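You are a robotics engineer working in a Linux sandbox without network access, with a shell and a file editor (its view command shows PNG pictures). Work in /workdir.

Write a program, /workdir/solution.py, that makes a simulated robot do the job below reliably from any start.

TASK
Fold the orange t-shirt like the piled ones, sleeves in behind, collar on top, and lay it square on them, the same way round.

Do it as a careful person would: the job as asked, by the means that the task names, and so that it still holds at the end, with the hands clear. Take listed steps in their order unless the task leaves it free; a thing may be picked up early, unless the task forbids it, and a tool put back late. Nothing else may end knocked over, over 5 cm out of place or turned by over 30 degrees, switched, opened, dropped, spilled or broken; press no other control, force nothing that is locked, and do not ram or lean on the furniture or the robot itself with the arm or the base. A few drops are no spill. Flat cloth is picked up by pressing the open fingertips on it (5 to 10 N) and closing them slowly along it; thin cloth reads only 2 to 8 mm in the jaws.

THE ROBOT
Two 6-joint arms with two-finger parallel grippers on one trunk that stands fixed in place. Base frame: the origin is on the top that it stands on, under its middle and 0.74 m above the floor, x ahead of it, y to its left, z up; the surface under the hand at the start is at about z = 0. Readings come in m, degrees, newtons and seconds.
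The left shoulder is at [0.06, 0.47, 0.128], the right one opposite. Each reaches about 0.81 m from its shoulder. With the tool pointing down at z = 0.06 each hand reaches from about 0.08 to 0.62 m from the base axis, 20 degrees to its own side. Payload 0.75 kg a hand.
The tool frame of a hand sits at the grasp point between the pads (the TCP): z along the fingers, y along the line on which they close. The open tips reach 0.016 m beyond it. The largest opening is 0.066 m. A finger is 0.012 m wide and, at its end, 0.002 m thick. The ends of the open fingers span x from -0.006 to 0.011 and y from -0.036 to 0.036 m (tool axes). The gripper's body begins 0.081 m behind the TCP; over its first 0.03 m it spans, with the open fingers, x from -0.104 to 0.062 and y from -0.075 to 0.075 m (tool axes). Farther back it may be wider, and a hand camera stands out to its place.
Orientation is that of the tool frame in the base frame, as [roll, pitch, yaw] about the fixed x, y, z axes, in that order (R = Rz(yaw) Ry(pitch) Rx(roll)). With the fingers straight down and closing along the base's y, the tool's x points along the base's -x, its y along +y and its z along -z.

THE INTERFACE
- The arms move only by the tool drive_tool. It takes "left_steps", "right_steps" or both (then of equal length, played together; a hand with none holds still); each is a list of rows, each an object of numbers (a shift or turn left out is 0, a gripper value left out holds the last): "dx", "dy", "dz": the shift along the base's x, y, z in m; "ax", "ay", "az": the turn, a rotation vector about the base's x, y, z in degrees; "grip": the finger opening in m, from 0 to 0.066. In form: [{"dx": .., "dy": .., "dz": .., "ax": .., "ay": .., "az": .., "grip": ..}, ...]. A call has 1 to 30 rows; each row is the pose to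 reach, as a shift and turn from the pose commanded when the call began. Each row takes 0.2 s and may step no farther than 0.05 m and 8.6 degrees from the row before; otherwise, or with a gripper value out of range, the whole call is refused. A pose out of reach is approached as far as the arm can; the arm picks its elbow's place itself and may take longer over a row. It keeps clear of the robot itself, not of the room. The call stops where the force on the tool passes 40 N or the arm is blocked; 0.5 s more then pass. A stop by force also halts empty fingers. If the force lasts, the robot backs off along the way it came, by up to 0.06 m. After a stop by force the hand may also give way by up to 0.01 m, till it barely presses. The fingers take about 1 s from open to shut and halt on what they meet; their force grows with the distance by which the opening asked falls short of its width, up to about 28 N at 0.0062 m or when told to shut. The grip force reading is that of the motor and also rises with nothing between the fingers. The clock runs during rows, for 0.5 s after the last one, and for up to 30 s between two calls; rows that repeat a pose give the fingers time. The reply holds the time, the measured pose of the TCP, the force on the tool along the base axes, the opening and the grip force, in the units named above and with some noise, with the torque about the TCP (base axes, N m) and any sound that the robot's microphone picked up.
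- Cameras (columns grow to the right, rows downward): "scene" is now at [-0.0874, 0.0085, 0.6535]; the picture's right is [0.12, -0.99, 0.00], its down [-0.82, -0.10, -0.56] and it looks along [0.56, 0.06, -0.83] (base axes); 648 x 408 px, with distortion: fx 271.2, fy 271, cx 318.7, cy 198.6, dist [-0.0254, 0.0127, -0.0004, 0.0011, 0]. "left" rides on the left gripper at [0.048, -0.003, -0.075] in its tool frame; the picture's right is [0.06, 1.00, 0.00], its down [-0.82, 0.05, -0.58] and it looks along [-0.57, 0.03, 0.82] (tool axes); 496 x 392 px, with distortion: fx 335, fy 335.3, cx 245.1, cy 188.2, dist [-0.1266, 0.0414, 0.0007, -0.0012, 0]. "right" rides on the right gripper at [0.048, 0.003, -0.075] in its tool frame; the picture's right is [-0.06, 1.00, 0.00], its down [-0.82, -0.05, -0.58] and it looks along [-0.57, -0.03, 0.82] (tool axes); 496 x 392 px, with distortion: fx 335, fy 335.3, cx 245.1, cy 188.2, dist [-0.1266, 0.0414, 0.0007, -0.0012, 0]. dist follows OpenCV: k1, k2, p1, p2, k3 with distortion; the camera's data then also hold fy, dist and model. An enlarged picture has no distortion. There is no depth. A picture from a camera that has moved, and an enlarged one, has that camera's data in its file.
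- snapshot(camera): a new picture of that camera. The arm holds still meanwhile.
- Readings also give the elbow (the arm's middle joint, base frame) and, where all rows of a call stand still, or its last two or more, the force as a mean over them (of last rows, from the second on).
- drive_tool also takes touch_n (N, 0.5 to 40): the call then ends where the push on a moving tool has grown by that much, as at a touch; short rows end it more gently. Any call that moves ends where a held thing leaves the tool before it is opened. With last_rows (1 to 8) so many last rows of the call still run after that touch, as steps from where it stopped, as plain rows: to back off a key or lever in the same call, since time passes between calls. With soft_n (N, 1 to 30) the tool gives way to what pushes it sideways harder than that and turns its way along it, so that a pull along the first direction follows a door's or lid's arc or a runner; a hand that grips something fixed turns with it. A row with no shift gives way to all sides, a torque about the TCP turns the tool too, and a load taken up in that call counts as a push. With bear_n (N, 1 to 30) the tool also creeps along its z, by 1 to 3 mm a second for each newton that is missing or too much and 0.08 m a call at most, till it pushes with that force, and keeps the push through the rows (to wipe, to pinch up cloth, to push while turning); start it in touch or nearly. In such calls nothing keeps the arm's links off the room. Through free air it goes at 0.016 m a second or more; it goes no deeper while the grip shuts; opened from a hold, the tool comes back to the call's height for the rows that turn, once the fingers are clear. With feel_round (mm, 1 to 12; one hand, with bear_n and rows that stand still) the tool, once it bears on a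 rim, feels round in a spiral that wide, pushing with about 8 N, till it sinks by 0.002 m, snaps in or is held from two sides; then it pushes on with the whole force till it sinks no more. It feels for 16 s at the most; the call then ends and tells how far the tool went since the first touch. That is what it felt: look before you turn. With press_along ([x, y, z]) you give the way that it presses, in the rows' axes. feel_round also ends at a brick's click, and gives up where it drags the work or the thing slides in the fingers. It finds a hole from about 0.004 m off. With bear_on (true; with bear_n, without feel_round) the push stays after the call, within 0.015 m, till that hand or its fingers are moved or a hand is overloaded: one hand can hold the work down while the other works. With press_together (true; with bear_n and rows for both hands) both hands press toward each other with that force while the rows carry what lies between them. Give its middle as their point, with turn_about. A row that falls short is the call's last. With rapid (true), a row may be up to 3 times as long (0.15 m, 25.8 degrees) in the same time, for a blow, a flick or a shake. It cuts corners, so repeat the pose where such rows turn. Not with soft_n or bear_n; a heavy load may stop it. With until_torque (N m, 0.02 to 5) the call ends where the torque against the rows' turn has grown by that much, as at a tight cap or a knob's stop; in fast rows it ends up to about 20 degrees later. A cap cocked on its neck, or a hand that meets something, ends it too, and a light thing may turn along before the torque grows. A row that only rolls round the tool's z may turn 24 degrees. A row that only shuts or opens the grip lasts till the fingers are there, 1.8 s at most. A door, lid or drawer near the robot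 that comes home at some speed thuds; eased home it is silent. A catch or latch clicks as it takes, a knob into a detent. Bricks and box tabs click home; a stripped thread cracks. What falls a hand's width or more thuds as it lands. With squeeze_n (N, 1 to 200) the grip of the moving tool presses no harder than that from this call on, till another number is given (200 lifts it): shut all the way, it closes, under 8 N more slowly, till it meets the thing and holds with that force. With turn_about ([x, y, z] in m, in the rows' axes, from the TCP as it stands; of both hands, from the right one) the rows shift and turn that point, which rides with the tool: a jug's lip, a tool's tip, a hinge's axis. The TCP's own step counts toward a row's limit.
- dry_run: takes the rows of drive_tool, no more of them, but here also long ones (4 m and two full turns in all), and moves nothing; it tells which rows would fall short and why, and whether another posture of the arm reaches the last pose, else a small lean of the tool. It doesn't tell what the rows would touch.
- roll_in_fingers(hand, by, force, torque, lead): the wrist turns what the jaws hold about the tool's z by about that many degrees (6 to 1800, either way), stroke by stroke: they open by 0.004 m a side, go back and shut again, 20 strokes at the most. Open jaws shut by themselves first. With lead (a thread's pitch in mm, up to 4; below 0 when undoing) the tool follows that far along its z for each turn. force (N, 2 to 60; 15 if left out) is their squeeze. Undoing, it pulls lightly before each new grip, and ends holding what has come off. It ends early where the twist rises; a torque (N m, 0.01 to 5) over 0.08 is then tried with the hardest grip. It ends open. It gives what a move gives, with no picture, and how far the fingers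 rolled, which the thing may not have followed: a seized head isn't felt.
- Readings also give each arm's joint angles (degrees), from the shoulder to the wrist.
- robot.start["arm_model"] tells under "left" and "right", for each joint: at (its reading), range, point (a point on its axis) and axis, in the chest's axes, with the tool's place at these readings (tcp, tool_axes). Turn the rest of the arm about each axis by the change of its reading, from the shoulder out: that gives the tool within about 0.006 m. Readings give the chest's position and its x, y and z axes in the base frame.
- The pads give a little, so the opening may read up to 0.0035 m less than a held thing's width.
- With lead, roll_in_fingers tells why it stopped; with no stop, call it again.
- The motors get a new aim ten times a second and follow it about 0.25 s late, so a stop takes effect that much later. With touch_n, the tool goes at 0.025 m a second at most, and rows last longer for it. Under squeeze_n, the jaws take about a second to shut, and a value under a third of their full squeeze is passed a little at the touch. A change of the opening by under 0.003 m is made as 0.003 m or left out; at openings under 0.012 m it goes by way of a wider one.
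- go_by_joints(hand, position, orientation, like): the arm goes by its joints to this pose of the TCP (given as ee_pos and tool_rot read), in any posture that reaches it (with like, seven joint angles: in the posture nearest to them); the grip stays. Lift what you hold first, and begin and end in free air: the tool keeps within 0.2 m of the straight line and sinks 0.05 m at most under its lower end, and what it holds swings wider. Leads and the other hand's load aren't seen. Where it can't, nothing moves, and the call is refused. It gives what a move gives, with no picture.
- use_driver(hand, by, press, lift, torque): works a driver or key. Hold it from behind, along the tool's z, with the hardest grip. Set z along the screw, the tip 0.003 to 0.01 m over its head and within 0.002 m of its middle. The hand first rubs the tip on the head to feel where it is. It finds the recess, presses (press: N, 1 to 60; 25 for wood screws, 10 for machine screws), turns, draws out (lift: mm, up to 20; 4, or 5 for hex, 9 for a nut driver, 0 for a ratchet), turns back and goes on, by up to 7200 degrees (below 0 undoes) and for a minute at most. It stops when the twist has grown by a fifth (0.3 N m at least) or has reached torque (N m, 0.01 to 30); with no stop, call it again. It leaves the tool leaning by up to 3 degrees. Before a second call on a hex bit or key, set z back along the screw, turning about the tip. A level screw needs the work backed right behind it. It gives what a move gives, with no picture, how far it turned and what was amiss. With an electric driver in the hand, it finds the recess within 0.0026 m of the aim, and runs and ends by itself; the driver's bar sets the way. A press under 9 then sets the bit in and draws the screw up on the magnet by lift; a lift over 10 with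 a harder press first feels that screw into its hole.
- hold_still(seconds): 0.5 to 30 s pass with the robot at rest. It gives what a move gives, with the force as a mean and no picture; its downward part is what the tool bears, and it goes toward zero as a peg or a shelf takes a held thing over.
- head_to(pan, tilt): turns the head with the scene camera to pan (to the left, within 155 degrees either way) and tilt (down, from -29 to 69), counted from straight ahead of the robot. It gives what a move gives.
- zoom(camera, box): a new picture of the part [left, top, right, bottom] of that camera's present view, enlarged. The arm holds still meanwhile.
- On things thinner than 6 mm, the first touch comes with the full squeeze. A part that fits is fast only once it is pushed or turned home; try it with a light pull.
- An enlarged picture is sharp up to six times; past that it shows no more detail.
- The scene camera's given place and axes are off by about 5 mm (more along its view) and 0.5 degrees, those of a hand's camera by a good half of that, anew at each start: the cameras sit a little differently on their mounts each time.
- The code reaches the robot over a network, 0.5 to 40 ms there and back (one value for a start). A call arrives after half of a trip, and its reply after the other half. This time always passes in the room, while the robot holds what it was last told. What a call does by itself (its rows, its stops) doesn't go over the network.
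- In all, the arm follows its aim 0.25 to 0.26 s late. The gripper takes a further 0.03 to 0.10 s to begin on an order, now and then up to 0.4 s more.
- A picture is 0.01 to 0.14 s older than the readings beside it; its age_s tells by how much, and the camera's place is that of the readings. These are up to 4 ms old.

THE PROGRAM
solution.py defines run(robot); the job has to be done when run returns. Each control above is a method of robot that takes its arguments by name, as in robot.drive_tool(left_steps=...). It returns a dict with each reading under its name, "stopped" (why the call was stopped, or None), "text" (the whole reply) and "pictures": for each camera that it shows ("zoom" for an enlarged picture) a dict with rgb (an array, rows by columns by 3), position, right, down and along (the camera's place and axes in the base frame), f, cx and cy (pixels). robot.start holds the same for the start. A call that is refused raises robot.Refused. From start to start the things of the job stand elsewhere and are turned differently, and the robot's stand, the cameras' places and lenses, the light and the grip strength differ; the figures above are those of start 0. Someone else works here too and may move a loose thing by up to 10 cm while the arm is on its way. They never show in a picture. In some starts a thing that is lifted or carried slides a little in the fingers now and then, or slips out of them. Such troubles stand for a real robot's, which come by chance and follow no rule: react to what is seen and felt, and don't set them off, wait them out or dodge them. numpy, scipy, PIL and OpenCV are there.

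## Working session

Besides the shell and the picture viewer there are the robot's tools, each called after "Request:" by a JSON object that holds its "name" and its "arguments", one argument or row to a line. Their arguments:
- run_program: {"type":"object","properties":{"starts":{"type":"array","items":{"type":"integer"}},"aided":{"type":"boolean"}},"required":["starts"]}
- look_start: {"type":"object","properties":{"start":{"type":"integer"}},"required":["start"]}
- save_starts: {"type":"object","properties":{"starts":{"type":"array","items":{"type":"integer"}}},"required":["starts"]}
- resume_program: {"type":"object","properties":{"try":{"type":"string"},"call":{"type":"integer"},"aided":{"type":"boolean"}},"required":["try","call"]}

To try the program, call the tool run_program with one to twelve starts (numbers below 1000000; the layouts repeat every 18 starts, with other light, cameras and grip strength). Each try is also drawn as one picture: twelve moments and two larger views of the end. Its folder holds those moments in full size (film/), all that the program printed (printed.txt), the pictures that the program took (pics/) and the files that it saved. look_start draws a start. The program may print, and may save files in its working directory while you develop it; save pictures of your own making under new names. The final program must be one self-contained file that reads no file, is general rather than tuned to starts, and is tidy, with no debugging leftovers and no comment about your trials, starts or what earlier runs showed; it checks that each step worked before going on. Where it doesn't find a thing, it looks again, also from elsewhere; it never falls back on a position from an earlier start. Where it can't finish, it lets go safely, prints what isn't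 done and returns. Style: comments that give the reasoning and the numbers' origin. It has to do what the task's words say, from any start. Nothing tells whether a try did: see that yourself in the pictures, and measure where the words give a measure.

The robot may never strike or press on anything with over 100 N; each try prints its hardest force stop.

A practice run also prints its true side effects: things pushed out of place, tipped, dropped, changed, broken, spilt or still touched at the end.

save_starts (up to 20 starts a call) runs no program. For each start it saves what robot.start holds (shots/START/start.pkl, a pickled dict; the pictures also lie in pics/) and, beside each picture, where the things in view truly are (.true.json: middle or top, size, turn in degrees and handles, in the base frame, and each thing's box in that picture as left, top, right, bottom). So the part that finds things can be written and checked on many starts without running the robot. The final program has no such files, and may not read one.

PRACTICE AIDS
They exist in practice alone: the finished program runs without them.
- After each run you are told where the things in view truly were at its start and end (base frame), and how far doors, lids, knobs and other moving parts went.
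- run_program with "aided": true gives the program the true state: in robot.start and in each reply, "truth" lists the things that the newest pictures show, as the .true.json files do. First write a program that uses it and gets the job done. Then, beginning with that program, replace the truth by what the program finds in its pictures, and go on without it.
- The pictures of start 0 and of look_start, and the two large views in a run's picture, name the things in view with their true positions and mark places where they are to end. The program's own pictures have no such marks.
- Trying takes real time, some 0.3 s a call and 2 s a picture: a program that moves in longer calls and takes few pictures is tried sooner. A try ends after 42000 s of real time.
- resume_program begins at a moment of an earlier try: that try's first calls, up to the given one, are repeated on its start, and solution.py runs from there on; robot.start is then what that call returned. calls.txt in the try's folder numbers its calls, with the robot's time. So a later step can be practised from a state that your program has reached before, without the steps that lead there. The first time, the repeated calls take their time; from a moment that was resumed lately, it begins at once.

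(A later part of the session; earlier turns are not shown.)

```bash
cd /workdir && cat dev/part1.py
```

```text
"""Fold the loose t-shirt like the piled ones and lay it square on them.

The shirt is hung by one long side and laid out on its front, both sides are folded in over its back and the hem is folded up. The
packet is then lifted by its folded end and laid over onto the pile, which brings the collar on top. Only one hand reaches the pile
where it stands, so it is pushed to where both do, and pushed back afterwards.

Lengths are in metres and angles in degrees, in the base frame unless a Frame is named. "Near" and "far" are as seen from the robot.
"""
import re

import cv2
import numpy as np
from scipy import ndimage, optimize
from scipy.spatial.transform import Rotation, Slerp

HANDS = ('left', 'right')
UP = np.array([0.0, 0.0, 1.0])
PRESS_DOWN = [0, 0, -1]

# The arm, from its description and its model: TCP to fingertips, TCP to wrist, the length of a link, and the farthest that the wrist
# may be from the shoulder with the elbow still a little bent.
TIP, WRIST, LINK, REACH = 0.016, 0.2, 0.303, 0.575
# The corner of a fingertip on the camera's side, in tool axes.
CORNER = np.array([0.0075, 0.0, TIP])
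# Cloth is pinched up with 5 to 10 N on the fingertips. The thinnest reads about 2 mm in the jaws, so far less means that they are empty.
PINCH_FORCE, EMPTY = 7, 0.0008

# The share of a picture's bright tones under which the black robot stays, and the one that table and cloth keep even in deep shade.
DARK, SHADE = 0.42, 0.2

# The shape of this kind of shirt. LOOSE: its outline as it is left lying, in three panels with its back up; the origin is its right
# shoulder. PILED: the outline of a folded one about its middle, x toward the collar. HEAD: how far its upper edge lies below the
# collar's tips, by distance from the centre line.
LOOSE = np.array([(0.122, -0.158), (0.151, -0.142), (0.125, 0.334), (0.111, 0.421), (0.103, 0.580), (0.080, 0.584),
                  (-0.033, 0.490), (-0.019, 0.445), (-0.146, 0.432), (-0.140, -0.073), (0.055, -0.096), (0.095, -0.151)])
PILED = np.array([(0.163, 0.084), (0.146, 0.102), (0.142, 0.13), (0.132, 0.137), (-0.182, 0.134), (-0.182, -0.138), (0.135, -0.141),
                  (0.145, -0.133), (0.149, -0.08), (0.165, -0.063), (0.152, -0.03), (0.148, 0.01), (0.151, 0.05)])
HEAD = np.array([(0.04, 0.022), (0.077, 0.0), (0.093, 0.017), (0.14, 0.036)])
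SHIRT_WIDTH, SHIRT_LENGTH, COLLAR_HALF = 0.497, 0.69, 0.077
# The pile: half its width, the x of its folded end and of its collar's tips, and its height without and with the new shirt.
PILE_SIDE, PILE_FOOT, PILE_TIPS, PILE_TOP, PILE_FULL = 0.143, -0.182, 0.165, 0.039, 0.06
# The widths to fold to: the pile's at the shoulders, and a little less at the hem, so that it stays hidden under them.
TOP_WIDTH, HEM_WIDTH = 0.282, 0.272
# How far from the shoulder the near sleeve is held, and how far from the folded end the packet is.
SLEEVE_GRIP, FOOT_GRIP = 0.095, 0.036


class Failed(Exception):
    """The job cannot go on."""


class Again(Failed):
    """The step went wrong in a way that letting go and looking again may cure."""


def unit(angle):
    return np.array([np.cos(np.radians(angle)), np.sin(np.radians(angle))])


def azimuth(v):
    return float(np.degrees(np.arctan2(v[1], v[0])))


def wrap(angle):
    return (angle + 180.0) % 360.0 - 180.0


def at(xy, z):
    return np.array([xy[0], xy[1], z])


def known(values):
    return [v for v in values if v is not None]


class Frame:
    """A place and a turn on the table."""

    def __init__(self, origin, angle):
        self.origin, self.angle = np.array(origin[:2], float), float(angle)
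        self.x, self.y = unit(angle), unit(angle + 90)

    def world(self, p):
        return self.origin + np.asarray(p, float) @ np.array([self.x, self.y])

    def local(self, p):
        return (np.asarray(p, float)[..., :2] - self.origin) @ np.array([self.x, self.y]).T

    def toward(self, other, part):
        return Frame(self.origin + part * (other.origin - self.origin), self.angle + part * wrap(other.angle - self.angle))

    def near(self, other, distance, angle):
        return np.linalg.norm(other.origin - self.origin) < distance and abs(wrap(other.angle - self.angle)) < angle


# ---------------------------------------------------------------- seeing

def project(cam, points):
    """Pixels of points in the base frame; far outside the picture for those that the lens cannot see."""
    d = points - cam['position']
    depth = d @ cam['along']
    depth = np.where(depth > 0.01, depth, np.nan)
    x, y = d @ cam['right'] / depth, d @ cam['down'] / depth
    r2 = x * x + y * y
    if 'dist' in cam:
        k1, k2, p1, p2, k3 = cam['dist']
        s = np.where(r2 < 3.0, 1 + k1 * r2 + k2 * r2 ** 2 + k3 * r2 ** 3, np.nan)
        x, y = x * s + 2 * p1 * x * y + p2 * (r2 + 2 * x * x), y * s + p1 * (r2 + 2 * y * y) + 2 * p2 * x * y
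    uv = np.stack([cam['f'] * x + cam['cx'], cam.get('fy', cam['f']) * y + cam['cy']], -1)
    return np.nan_to_num(uv, nan=-100.0).astype(np.float32)


def mount_error(cam, position, rot, opening):
    """Where a hand's camera truly sits, from its given place and in tool axes, told by where it sees its own black fingertips."""
    grey = cv2.GaussianBlur(cam['rgb'].astype(np.float32), (0, 0), 0.8).max(-1)
    dark = grey < DARK * np.percentile(grey, 90)
    corners = position + rot.apply([CORNER + (0, side * (opening / 2 + 0.001), 0) for side in (-1, 1)])
    seen = []
    for (u, v), inward in zip(project(cam, corners).astype(int) - 35, (1, -1)):
        rows, columns = np.nonzero(dark[v:v + 70, u:u + 70])
        if not len(rows):
            return np.zeros(3)
        k = np.argmax(inward * columns - rows)
        seen.append((u + columns[k], v + rows[k]))
    mm = optimize.least_squares(lambda d: (project(cam, corners - d / 1000) - seen).ravel(), np.ones(3), diff_step=0.05).x
    # The mounts differ by a few millimetres; much more means that something else dark was taken for a finger.
    return rot.inv().apply(mm / 1000) if np.linalg.norm(mm) < 10 else np.zeros(3)


class Plan:
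    """A picture redrawn as a map of the level plane at height z, each cell being cloth, bare or unseen."""

    def __init__(self, cam, z, low=(-0.05, -1.0), high=(0.8, 0.9), step=0.002):
        self.z, self.low, self.step, self.eye = z, np.array(low, float), step, np.array(cam['position'][:2])
        x, y = np.meshgrid(np.arange(low[0], high[0], step), np.arange(low[1], high[1], step), indexing='ij')
        self.xy = np.stack([x, y], -1)
        uv = project(cam, np.stack([x, y, np.full_like(x, z)], -1))
        smooth = cv2.GaussianBlur(cam['rgb'].astype(np.float32), (0, 0), 0.8)
        rgb = cv2.remap(smooth, uv[..., 0], uv[..., 1], cv2.INTER_LINEAR)
        # The robot is black, so dark cells count as unseen. The weights of the logarithms sum to zero, which cancels the light's
        # strength, and they put the grey table and the yellow wall on the same side, away from orange.
        self.light = rgb.max(-1) / np.percentile(smooth.max(-1), 90)
        self.orange = np.log(rgb + 8) @ [1.0, -1.5, 0.5] > 0.12
        self.seen = self.light > DARK
        self.cloth = self.seen & self.orange

    def index(self, p):
        i = np.rint((np.asarray(p) - self.low) / self.step).astype(int)
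        return tuple(np.clip(i[..., k], 0, self.seen.shape[k] - 1) for k in (0, 1))

    def blobs(self):
        """Masks of the patches of cloth that cover a fifth of a folded shirt or more."""
        labels, count = ndimage.label(ndimage.binary_opening(self.cloth, iterations=1))
        areas = np.bincount(labels.ravel()) * self.step ** 2
        return [ndimage.binary_fill_holes(labels == k) for k in range(1, count + 1) if areas[k] > 0.02]

    def rim(self, mask, facing=None):
        """Points of the outline that no arm hides; with facing, only those that face the camera or only those that do not."""
        hidden = ndimage.binary_dilation(ndimage.binary_opening(~self.seen & ~mask, iterations=3), iterations=4)
        rim = mask & ~ndimage.binary_erosion(mask) & ~hidden
        if facing is not None:
            inward = np.stack(np.gradient(ndimage.gaussian_filter(mask.astype(float), 4)), -1)
            rim &= ((inward * (self.xy - self.eye)).sum(-1) > 0) == facing
        return self.xy[rim]

    def edge(self, p, out, inside=0.04, outside=0.05, mask=None, dark=DARK):
        """How far from p, along out, the cloth ends; None unless bare table is seen just beyond it or beyond its shadow."""
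        seen = self.light > dark
        mask = seen & self.orange if mask is None else mask
        t = np.arange(outside, -inside, -0.001)
        found = []
        for side in (-0.004, 0.0, 0.004):
            i = self.index(p + side * np.array([-out[1], out[0]]) + t[:, None] * out)
            on, bare = mask[i], seen[i] & ~mask[i]
            starts = [k for k in range(4, len(t) - 5) if on[k:k + 5].all() and not on[k - 1]]
            if starts and bare[max(0, starts[0] - 18):starts[0]].sum() >= 3:
                found.append(t[starts[0]])
        return float(np.median(found)) if len(found) >= 2 else None

    def trace(self, stations, point, out, inside, outside):
        """Rows of a station and the edge's distance from point(station), for those stations at which the edge shows."""
        found = [(s, self.edge(np.asarray(point(s)), out, inside, outside)) for s in stations]
        return np.array([f for f in found if f[1] is not None]).reshape(-1, 2)


def outline_distance(polygon, points):
    a, b = polygon, np.roll(polygon, -1, 0)
    d = points[:, None] - a
    t = np.clip((d * (b - a)).sum(-1) / ((b - a) ** 2).sum(-1), 0, 1)
    return np.linalg.norm(d - t[..., None] * (b - a), axis=-1).min(1)


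def fit_outline(polygon, rim, angles, centre, weight=1.0):
    """The Frame that lays the polygon on the rim's points, and the share of them that then lie on it."""
    if len(rim) < 50:
        return None, 0.0
    some = slice(None, None, max(1, len(rim) // 300))
    rim, weight = rim[some], np.broadcast_to(weight, len(rim))[some]
    # The angle is fitted in hundreds of degrees, to be of a size with the metres.
    distance = lambda q: outline_distance(polygon, Frame(q, q[2] * 100).local(rim))
    middle = (polygon.max(0) + polygon.min(0)) / 2
    fits = [optimize.least_squares(lambda q: weight * distance(q), [*(centre - Frame((0, 0), angle).world(middle)), angle / 100],
                                   loss='soft_l1', f_scale=0.004, max_nfev=40) for angle in angles]
    # A fit that has turned far from all the angles tried has matched the wrong sides.
    best = min(fits, key=lambda fit: (np.abs(np.array(angles) - 100 * fit.x[2]).min() > 20, fit.cost)).x
    return Frame(best, wrap(best[2] * 100)), float(np.average(distance(best) < 0.012, weights=weight))


def fit_line(t, value):
    """A straight line through most of the values, leaving out the worst."""
    keep = np.ones(len(t), bool)
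    for _ in range(4):
        line = np.polyfit(t[keep], value[keep], 1)
        error = np.abs(np.polyval(line, t) - value)
        keep = error <= max(0.004, np.percentile(error, 70))
    return line


def find_collar(across, head):
    """The point between the collar's tips, from the shirt's upper edge at stations 4 mm apart.

    The tips are the pair of peaks, a collar's width apart, that stands highest and has the deepest dip between.
    """
    gap = round(2 * COLLAR_HALF / 0.004)
    peak = ndimage.maximum_filter1d(head, 5)
    score = [peak[k] + peak[k + gap] - np.median(head[k + 8:k + gap - 8]) for k in range(len(across) - gap)]
    k = int(np.argmax(ndimage.uniform_filter1d(np.array(score), 5, mode='nearest')))
    return np.array([across[k] + across[k + gap], peak[k] + peak[k + gap]]) / 2


def collar_line(plan, frame, guess, stations, reach):
    """The x in frame of the collar's tips, from the shirt's upper edge at those stations; None if too little of it shows."""
    found = plan.trace(stations, lambda u: frame.world((guess - np.interp(abs(u), *HEAD.T), u)), frame.x, reach, reach)
    return guess + np.median(found[:, 1]) if len(found) >= 3 else None


def width_line(plan, frame, low, high, stations):
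    """The width of the cloth as a straight line over y in frame, from its edges near x = low and high; None if too few show."""
    sides = []
    for x, sign in ((low, -1), (high, 1)):
        found = plan.trace(stations, lambda y: frame.world((x, y)), sign * frame.x, 0.06, 0.09)
        if len(found) < len(stations) / 2:
            return None
        sides.append(fit_line(found[:, 0], x + sign * found[:, 1]))
    return sides[1] - sides[0]


def near_shoulder(plan):
    """While the near flap is held: how far its fold lies from the collar's tip, and the depth of a kink in it; None if unseen.

    The hands lay the shirt out with its near tip at about (0.2, 0.37), so the upper edge is sought around there.
    """
    head = plan.trace(np.arange(0.1, 0.28, 0.003), lambda x: (x, 0.33), unit(90), 0.09, 0.09) + (0, 0.33)
    if len(head) < 15:
        return None
    tip = head[np.argmax(ndimage.uniform_filter1d(head[:, 1], 3))]
    fold = plan.trace(np.arange(0.05, 0.201, 0.01), lambda below: tip - (0.07, below), unit(180), 0.06, 0.09) + (0, 0.07)
    if len(fold) < 10:
        return None
    return float(np.median(fold[:6, 1])), float(np.max(np.interp(fold[:, 0], *fold[[0, -1]].T) - fold[:, 1]))


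class Shape:
    """The shirt lying flat, at any stage of folding. Its frame's y points to the collar; low and high are the lines of its sides."""

    def __init__(self, plan, mask, collar_about, straight):
        self.plan, self.mask, self.straight = plan, mask, straight
        self.points = plan.xy[mask]
        box = cv2.minAreaRect((self.points * 1000).astype(np.float32))
        # Even fully folded it is 280 mm wide.
        if min(box[1]) < 220:
            raise Failed('the shirt is bunched up')
        self.frame = Frame(self.points.mean(0), collar_about - 90 + ((box[2] - collar_about + 45) % 90 - 45))
        for _ in range(2):
            self.measure()
            self.frame = Frame(self.frame.origin, self.frame.angle - np.degrees(np.arctan((self.low[0] + self.high[0]) / 2)))
        self.measure()

    def profile(self, axis):
        """Stations 4 mm apart along one axis, with the cloth's least and greatest reach along the other."""
        q = self.frame.local(self.points)
        cell = np.rint(q[:, axis] / 0.004).astype(int)
        cells = np.unique(cell)
        return cells * 0.004, ndimage.minimum(q[:, 1 - axis], cell, cells), ndimage.maximum(q[:, 1 - axis], cell, cells)

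    def measure(self):
        y, low, high = self.profile(1)
        body = (y > y[0] + 0.04) & (y < y[-1] - 0.08)
        # While the far sleeve is still spread, that side is straight only up to the armpit.
        part = body & (y < y[0] + self.straight)
        self.low, self.high = fit_line(y[body], low[body]), fit_line(y[part], high[part])
        x, foot, head = self.profile(0)
        self.foot = float(np.median(foot))
        self.area = len(self.points) * self.plan.step ** 2
        self.collar = find_collar(x, head)
        self.length = self.collar[1] - self.foot

    def side(self, sign, y):
        return float(np.polyval(self.high if sign > 0 else self.low, y))

    def width(self, y):
        return self.side(1, y) - self.side(-1, y)

    def outward(self, sign):
        slope = (self.high if sign > 0 else self.low)[0]
        return sign * unit(self.frame.angle - np.degrees(np.arctan(slope)))

    def edge_point(self, sign, y):
        p = self.frame.world((self.side(sign, y), y))
        out = self.outward(sign)
        return p + (self.plan.edge(p, out, mask=self.mask) or 0.0) * out

    def corner(self, sign):
        """The y at which the foot end meets one side."""
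        p = self.edge_point(sign, self.foot + 0.03) - 0.024 * self.outward(sign)
        return self.frame.local(p - (self.plan.edge(p, -self.frame.y, 0.04, 0.1, self.mask) or 0.03) * self.frame.y)[1]

    def on_foot(self, sign, margin):
        """The point of the foot end that lies margin inside one side."""
        y = self.corner(sign)
        return self.frame.world((self.side(sign, y + 0.04) - sign * margin, y))
```

```bash
cd /workdir && cat dev/part2.py
```

```text
# ---------------------------------------------------------------- moving

def pointing(yaw):
    """Fingers straight down, the gripper's long side toward yaw and its camera on the other."""
    return Rotation.from_euler('z', yaw, degrees=True) * Rotation.from_euler('y', 180, degrees=True)


def leaned(rot, tilt, toward):
    """rot, tilted so that the fingertips lead in the direction toward."""
    return Rotation.from_rotvec(np.radians(tilt) * at(unit(toward - 90), 0)) * rot


def tcp(tip, rot):
    return tip - rot.apply(TIP * UP), rot


# All the ways in which the tool may be swung off a wished orientation without rolling it, and where its z then points.
SWINGS = np.stack(np.meshgrid(np.arange(-132, 133, 3), np.arange(-99, 100, 3), [0]), -1).reshape(-1, 3)
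SWUNG = Rotation.from_rotvec(SWINGS, degrees=True).apply(UP)


class Arms:
    """Both arms, driven through poses given as (TCP position, Rotation)."""

    def __init__(self, robot):
        self.robot, self.last = robot, robot.start
        chest = np.array(robot.start['chest position'])
        self.shoulder = {h: chest + robot.start['arm_model'][h]['point'][1] for h in HANDS}

    def pos(self, hand):
        return np.array(self.last[hand + '_ee_pos'], float)

    def rot(self, hand):
        return Rotation.from_euler('xyz', self.last[hand + '_tool_rot'], degrees=True)

    def width(self, hand):
        return self.last[hand + '_width']

    def push(self, hand):
        return self.last[hand + '_wrist_force'][2]

    def tip(self, hand):
        return self.pos(hand) + self.rot(hand).apply(TIP * UP)

    def strain(self, hand, tip, along):
        """By how many mm and degrees a pose exceeds the arm's reach and the wrist's bend (116 is near its stop, 0 is singular)."""
        wrist = tip - (WRIST + TIP) * along - self.shoulder[hand]
        far, flat = np.linalg.norm(wrist, axis=-1), np.linalg.norm(wrist[..., :2], axis=-1)
        slope = np.arctan2(wrist[..., 2], flat) - np.arccos(np.minimum(1.0, far / (2 * LINK)))
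        cosine = np.cos(slope) * (wrist * along)[..., :2].sum(-1) / flat + np.sin(slope) * along[..., 2]
        bend = np.degrees(np.arccos(np.clip(cosine, -1, 1)))
        return np.maximum(0.0, far - REACH) * 1000 + np.maximum(0.0, bend - 116) + np.maximum(0.0, 22 - bend)

    def pose(self, hand, tip, wish, stiff=(1, 3)):
        """The reachable pose with the fingertips at tip that is nearest to wish; stiff prices swings about the tool's x and y."""
        cost = 5 * self.strain(hand, tip, SWUNG @ wish.as_matrix().T) + np.linalg.norm(SWINGS[:, :2] * stiff, axis=1)
        return tcp(tip, wish * Rotation.from_rotvec(SWINGS[np.argmin(cost)], degrees=True))

    def touching(self, hand, xy, wish):
        """An orientation for xy on the table, swung only about the line of the fingertips, so that both still touch."""
        rot = self.pose(hand, at(xy, 0.04), wish, (1000, 1))[1]
        along = rot.apply(UP)
        if self.strain(hand, at(xy, 0.04), along) > 15 or along[2] > -0.55:
            raise Failed('the shirt is out of reach')
        return rot

    def shifted(self, hands, shift):
        return {h: self.pose(h, self.tip(h) + shift, self.rot(h), (1, 1)) for h in hands}

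    def drive(self, rows, **options):
        try:
            self.last = self.robot.drive_tool(**{h + '_steps': r for h, r in rows.items()}, **options)
        except self.robot.Refused as refusal:
            self.last = dict(self.robot.hold_still(seconds=0.5), stopped=str(refusal))
        return self.last['stopped']

    def still(self, hands, rows, **options):
        return self.drive({h: rows for h in hands}, **options)

    def rows(self, path, speed):
        """Rows from the measured pose through the path's stops, each with the number of stops that are done after it.

        The robot adds them to the commanded pose, which takes out the sag that the soft joints have just now.
        """
        start = now = {h: (self.pos(h), self.rot(h)) for h in path[0]}
        for k, stop in enumerate(path):
            # A row lasts 0.2 s and may turn 8.6 degrees.
            count = max(max(np.linalg.norm(stop[h][0] - now[h][0]) / (0.2 * speed),
                            np.degrees((stop[h][1] * now[h][1].inv()).magnitude()) / 8.0) for h in now)
            turn = {h: Slerp([0, 1], Rotation.concatenate([now[h][1], stop[h][1]])) for h in now}
            for f in np.linspace(0, 1, max(1, int(np.ceil(count))) + 1)[1:]:
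                values = {h: (*(now[h][0] + f * (stop[h][0] - now[h][0]) - start[h][0]),
                              *(turn[h](f) * start[h][1].inv()).as_rotvec(degrees=True)) for h in now}
                yield k + int(f), {h: dict(zip(('dx', 'dy', 'dz', 'ax', 'ay', 'az'), map(float, v))) for h, v in values.items()}
            now = stop

    def follow(self, path, speed=0.2, grip=None, **options):
        """Go through the path's stops (a pose for each moving hand); returns why the robot stopped, or None."""
        fingers = {} if grip is None else {'grip': grip}
        fell_short = False
        while path:
            done, rows = zip(*list(self.rows(path, speed))[:30])
            if self.drive({h: [{**row[h], **fingers} for row in rows] for h in path[0]}, **options):
                return self.last['stopped']
            # A row out of reach ends the call. Its stop is tried once more from there, and then left out.
            short = re.search(r'out of reach[^\n]*?row (\d+)', self.last['text'])
            reached = done[min(int(short[1]), len(done)) - 1] if short else done[-1]
            path = path[max(reached, 1 if short and fell_short else 0):]
            fell_short = bool(short)
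        return None


# ---------------------------------------------------------------- steering the pile

def arc(pose, length, bend):
    """Where a pile at (x, y, angle) ends when it is pushed sideways by length (to its left if above 0), bending by radians a metre.

    Its side stays flush with the two fingertips, so it runs like a cart and has to be steered like one.
    """
    turn = bend * length
    chord, mean = length * np.sinc(turn / 2 / np.pi), np.radians(pose[2]) + turn / 2
    return pose[0] - chord * np.sin(mean), pose[1] + chord * np.cos(mean), pose[2] + np.degrees(turn)


def crowding(pose, plate):
    """By how much a pile comes nearer than 0.135 to the middle of the right arm's plate (radius 0.115) or strays from its lane.

    The lane keeps it off the table's far edge, the camera's post and the packet, and within the right hand's reach.
    """
    c, s = np.cos(np.radians(pose[2])), np.sin(np.radians(pose[2]))
    dx, dy = plate[0] - pose[0], plate[1] - pose[1]
    gap = np.hypot(np.maximum(np.abs(dx * c + dy * s) + PILE_FOOT - 0.004, 0), np.maximum(np.abs(dy * c - dx * s) - PILE_SIDE, 0))
    return np.maximum.reduce([0.135 - gap, pose[0] - 0.51, 0.34 - pose[0], pose[1] + 0.135, -0.72 - pose[1], 0 * gap])


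def plan_push(pile, miss, plate):
    """The first of at most two arcs (length, bend) that bring miss(x, y, angle) well under 1."""
    length, bend = (g.ravel() for g in np.meshgrid(np.r_[-0.3:-0.02:0.015, 0.03:0.301:0.015, 0.0], np.linspace(-2.4, 2.4, 25)))
    start = (*pile.origin, pile.angle)
    middle = [v[:, None] for v in arc(start, length, bend)]
    # Few, short and straight pushes are the surest. Crowding is dear, beyond what the pile has where it stands.
    price = 0.5 * (length != 0) + np.abs(length) * (0.3 + 0.1 * bend ** 2) + length ** 2
    crowded = lambda pose: np.maximum.reduce([crowding(arc(pose, f * length, bend), plate) for f in (0.25, 0.5, 0.75, 1)])
    dear = lambda pose: price + 300 * np.maximum(crowded(pose) - crowding(start, plate), 0)
    cost = dear(start) + (dear(middle) + 2 * np.maximum(miss(*arc(middle, length, bend)), 0.4)).min(1)
    k = np.argmin(np.where(length == 0, np.inf, cost))
    return float(length[k]), float(bend[k])


def around(goal, distance, angle):
    """A measure of the pile's pose that is under 1 near goal."""
    return lambda x, y, turn: np.maximum(np.hypot(x - goal.origin[0], y - goal.origin[1]) / distance, np.abs(turn - goal.angle) / angle)


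def in_reach_of_both(x, y, turn):
    """Under 1 where the left hand reaches over the pile's collar and the right one, at its foot, is clear of the camera's post.

    The bounds on x are straight-line fits to those two conditions, for the arm's reach and the gripper's size.
    """
    least, most = 0.347 + 0.0018 * turn, 0.39 + 0.004 * turn + 0.65 * (y + 0.15)
    return np.maximum.reduce([1 + (least - x) / 0.025, 1 + (x - most) / 0.025, np.abs(y + 0.162) / 0.03, np.abs(turn - 11) / 13])
```

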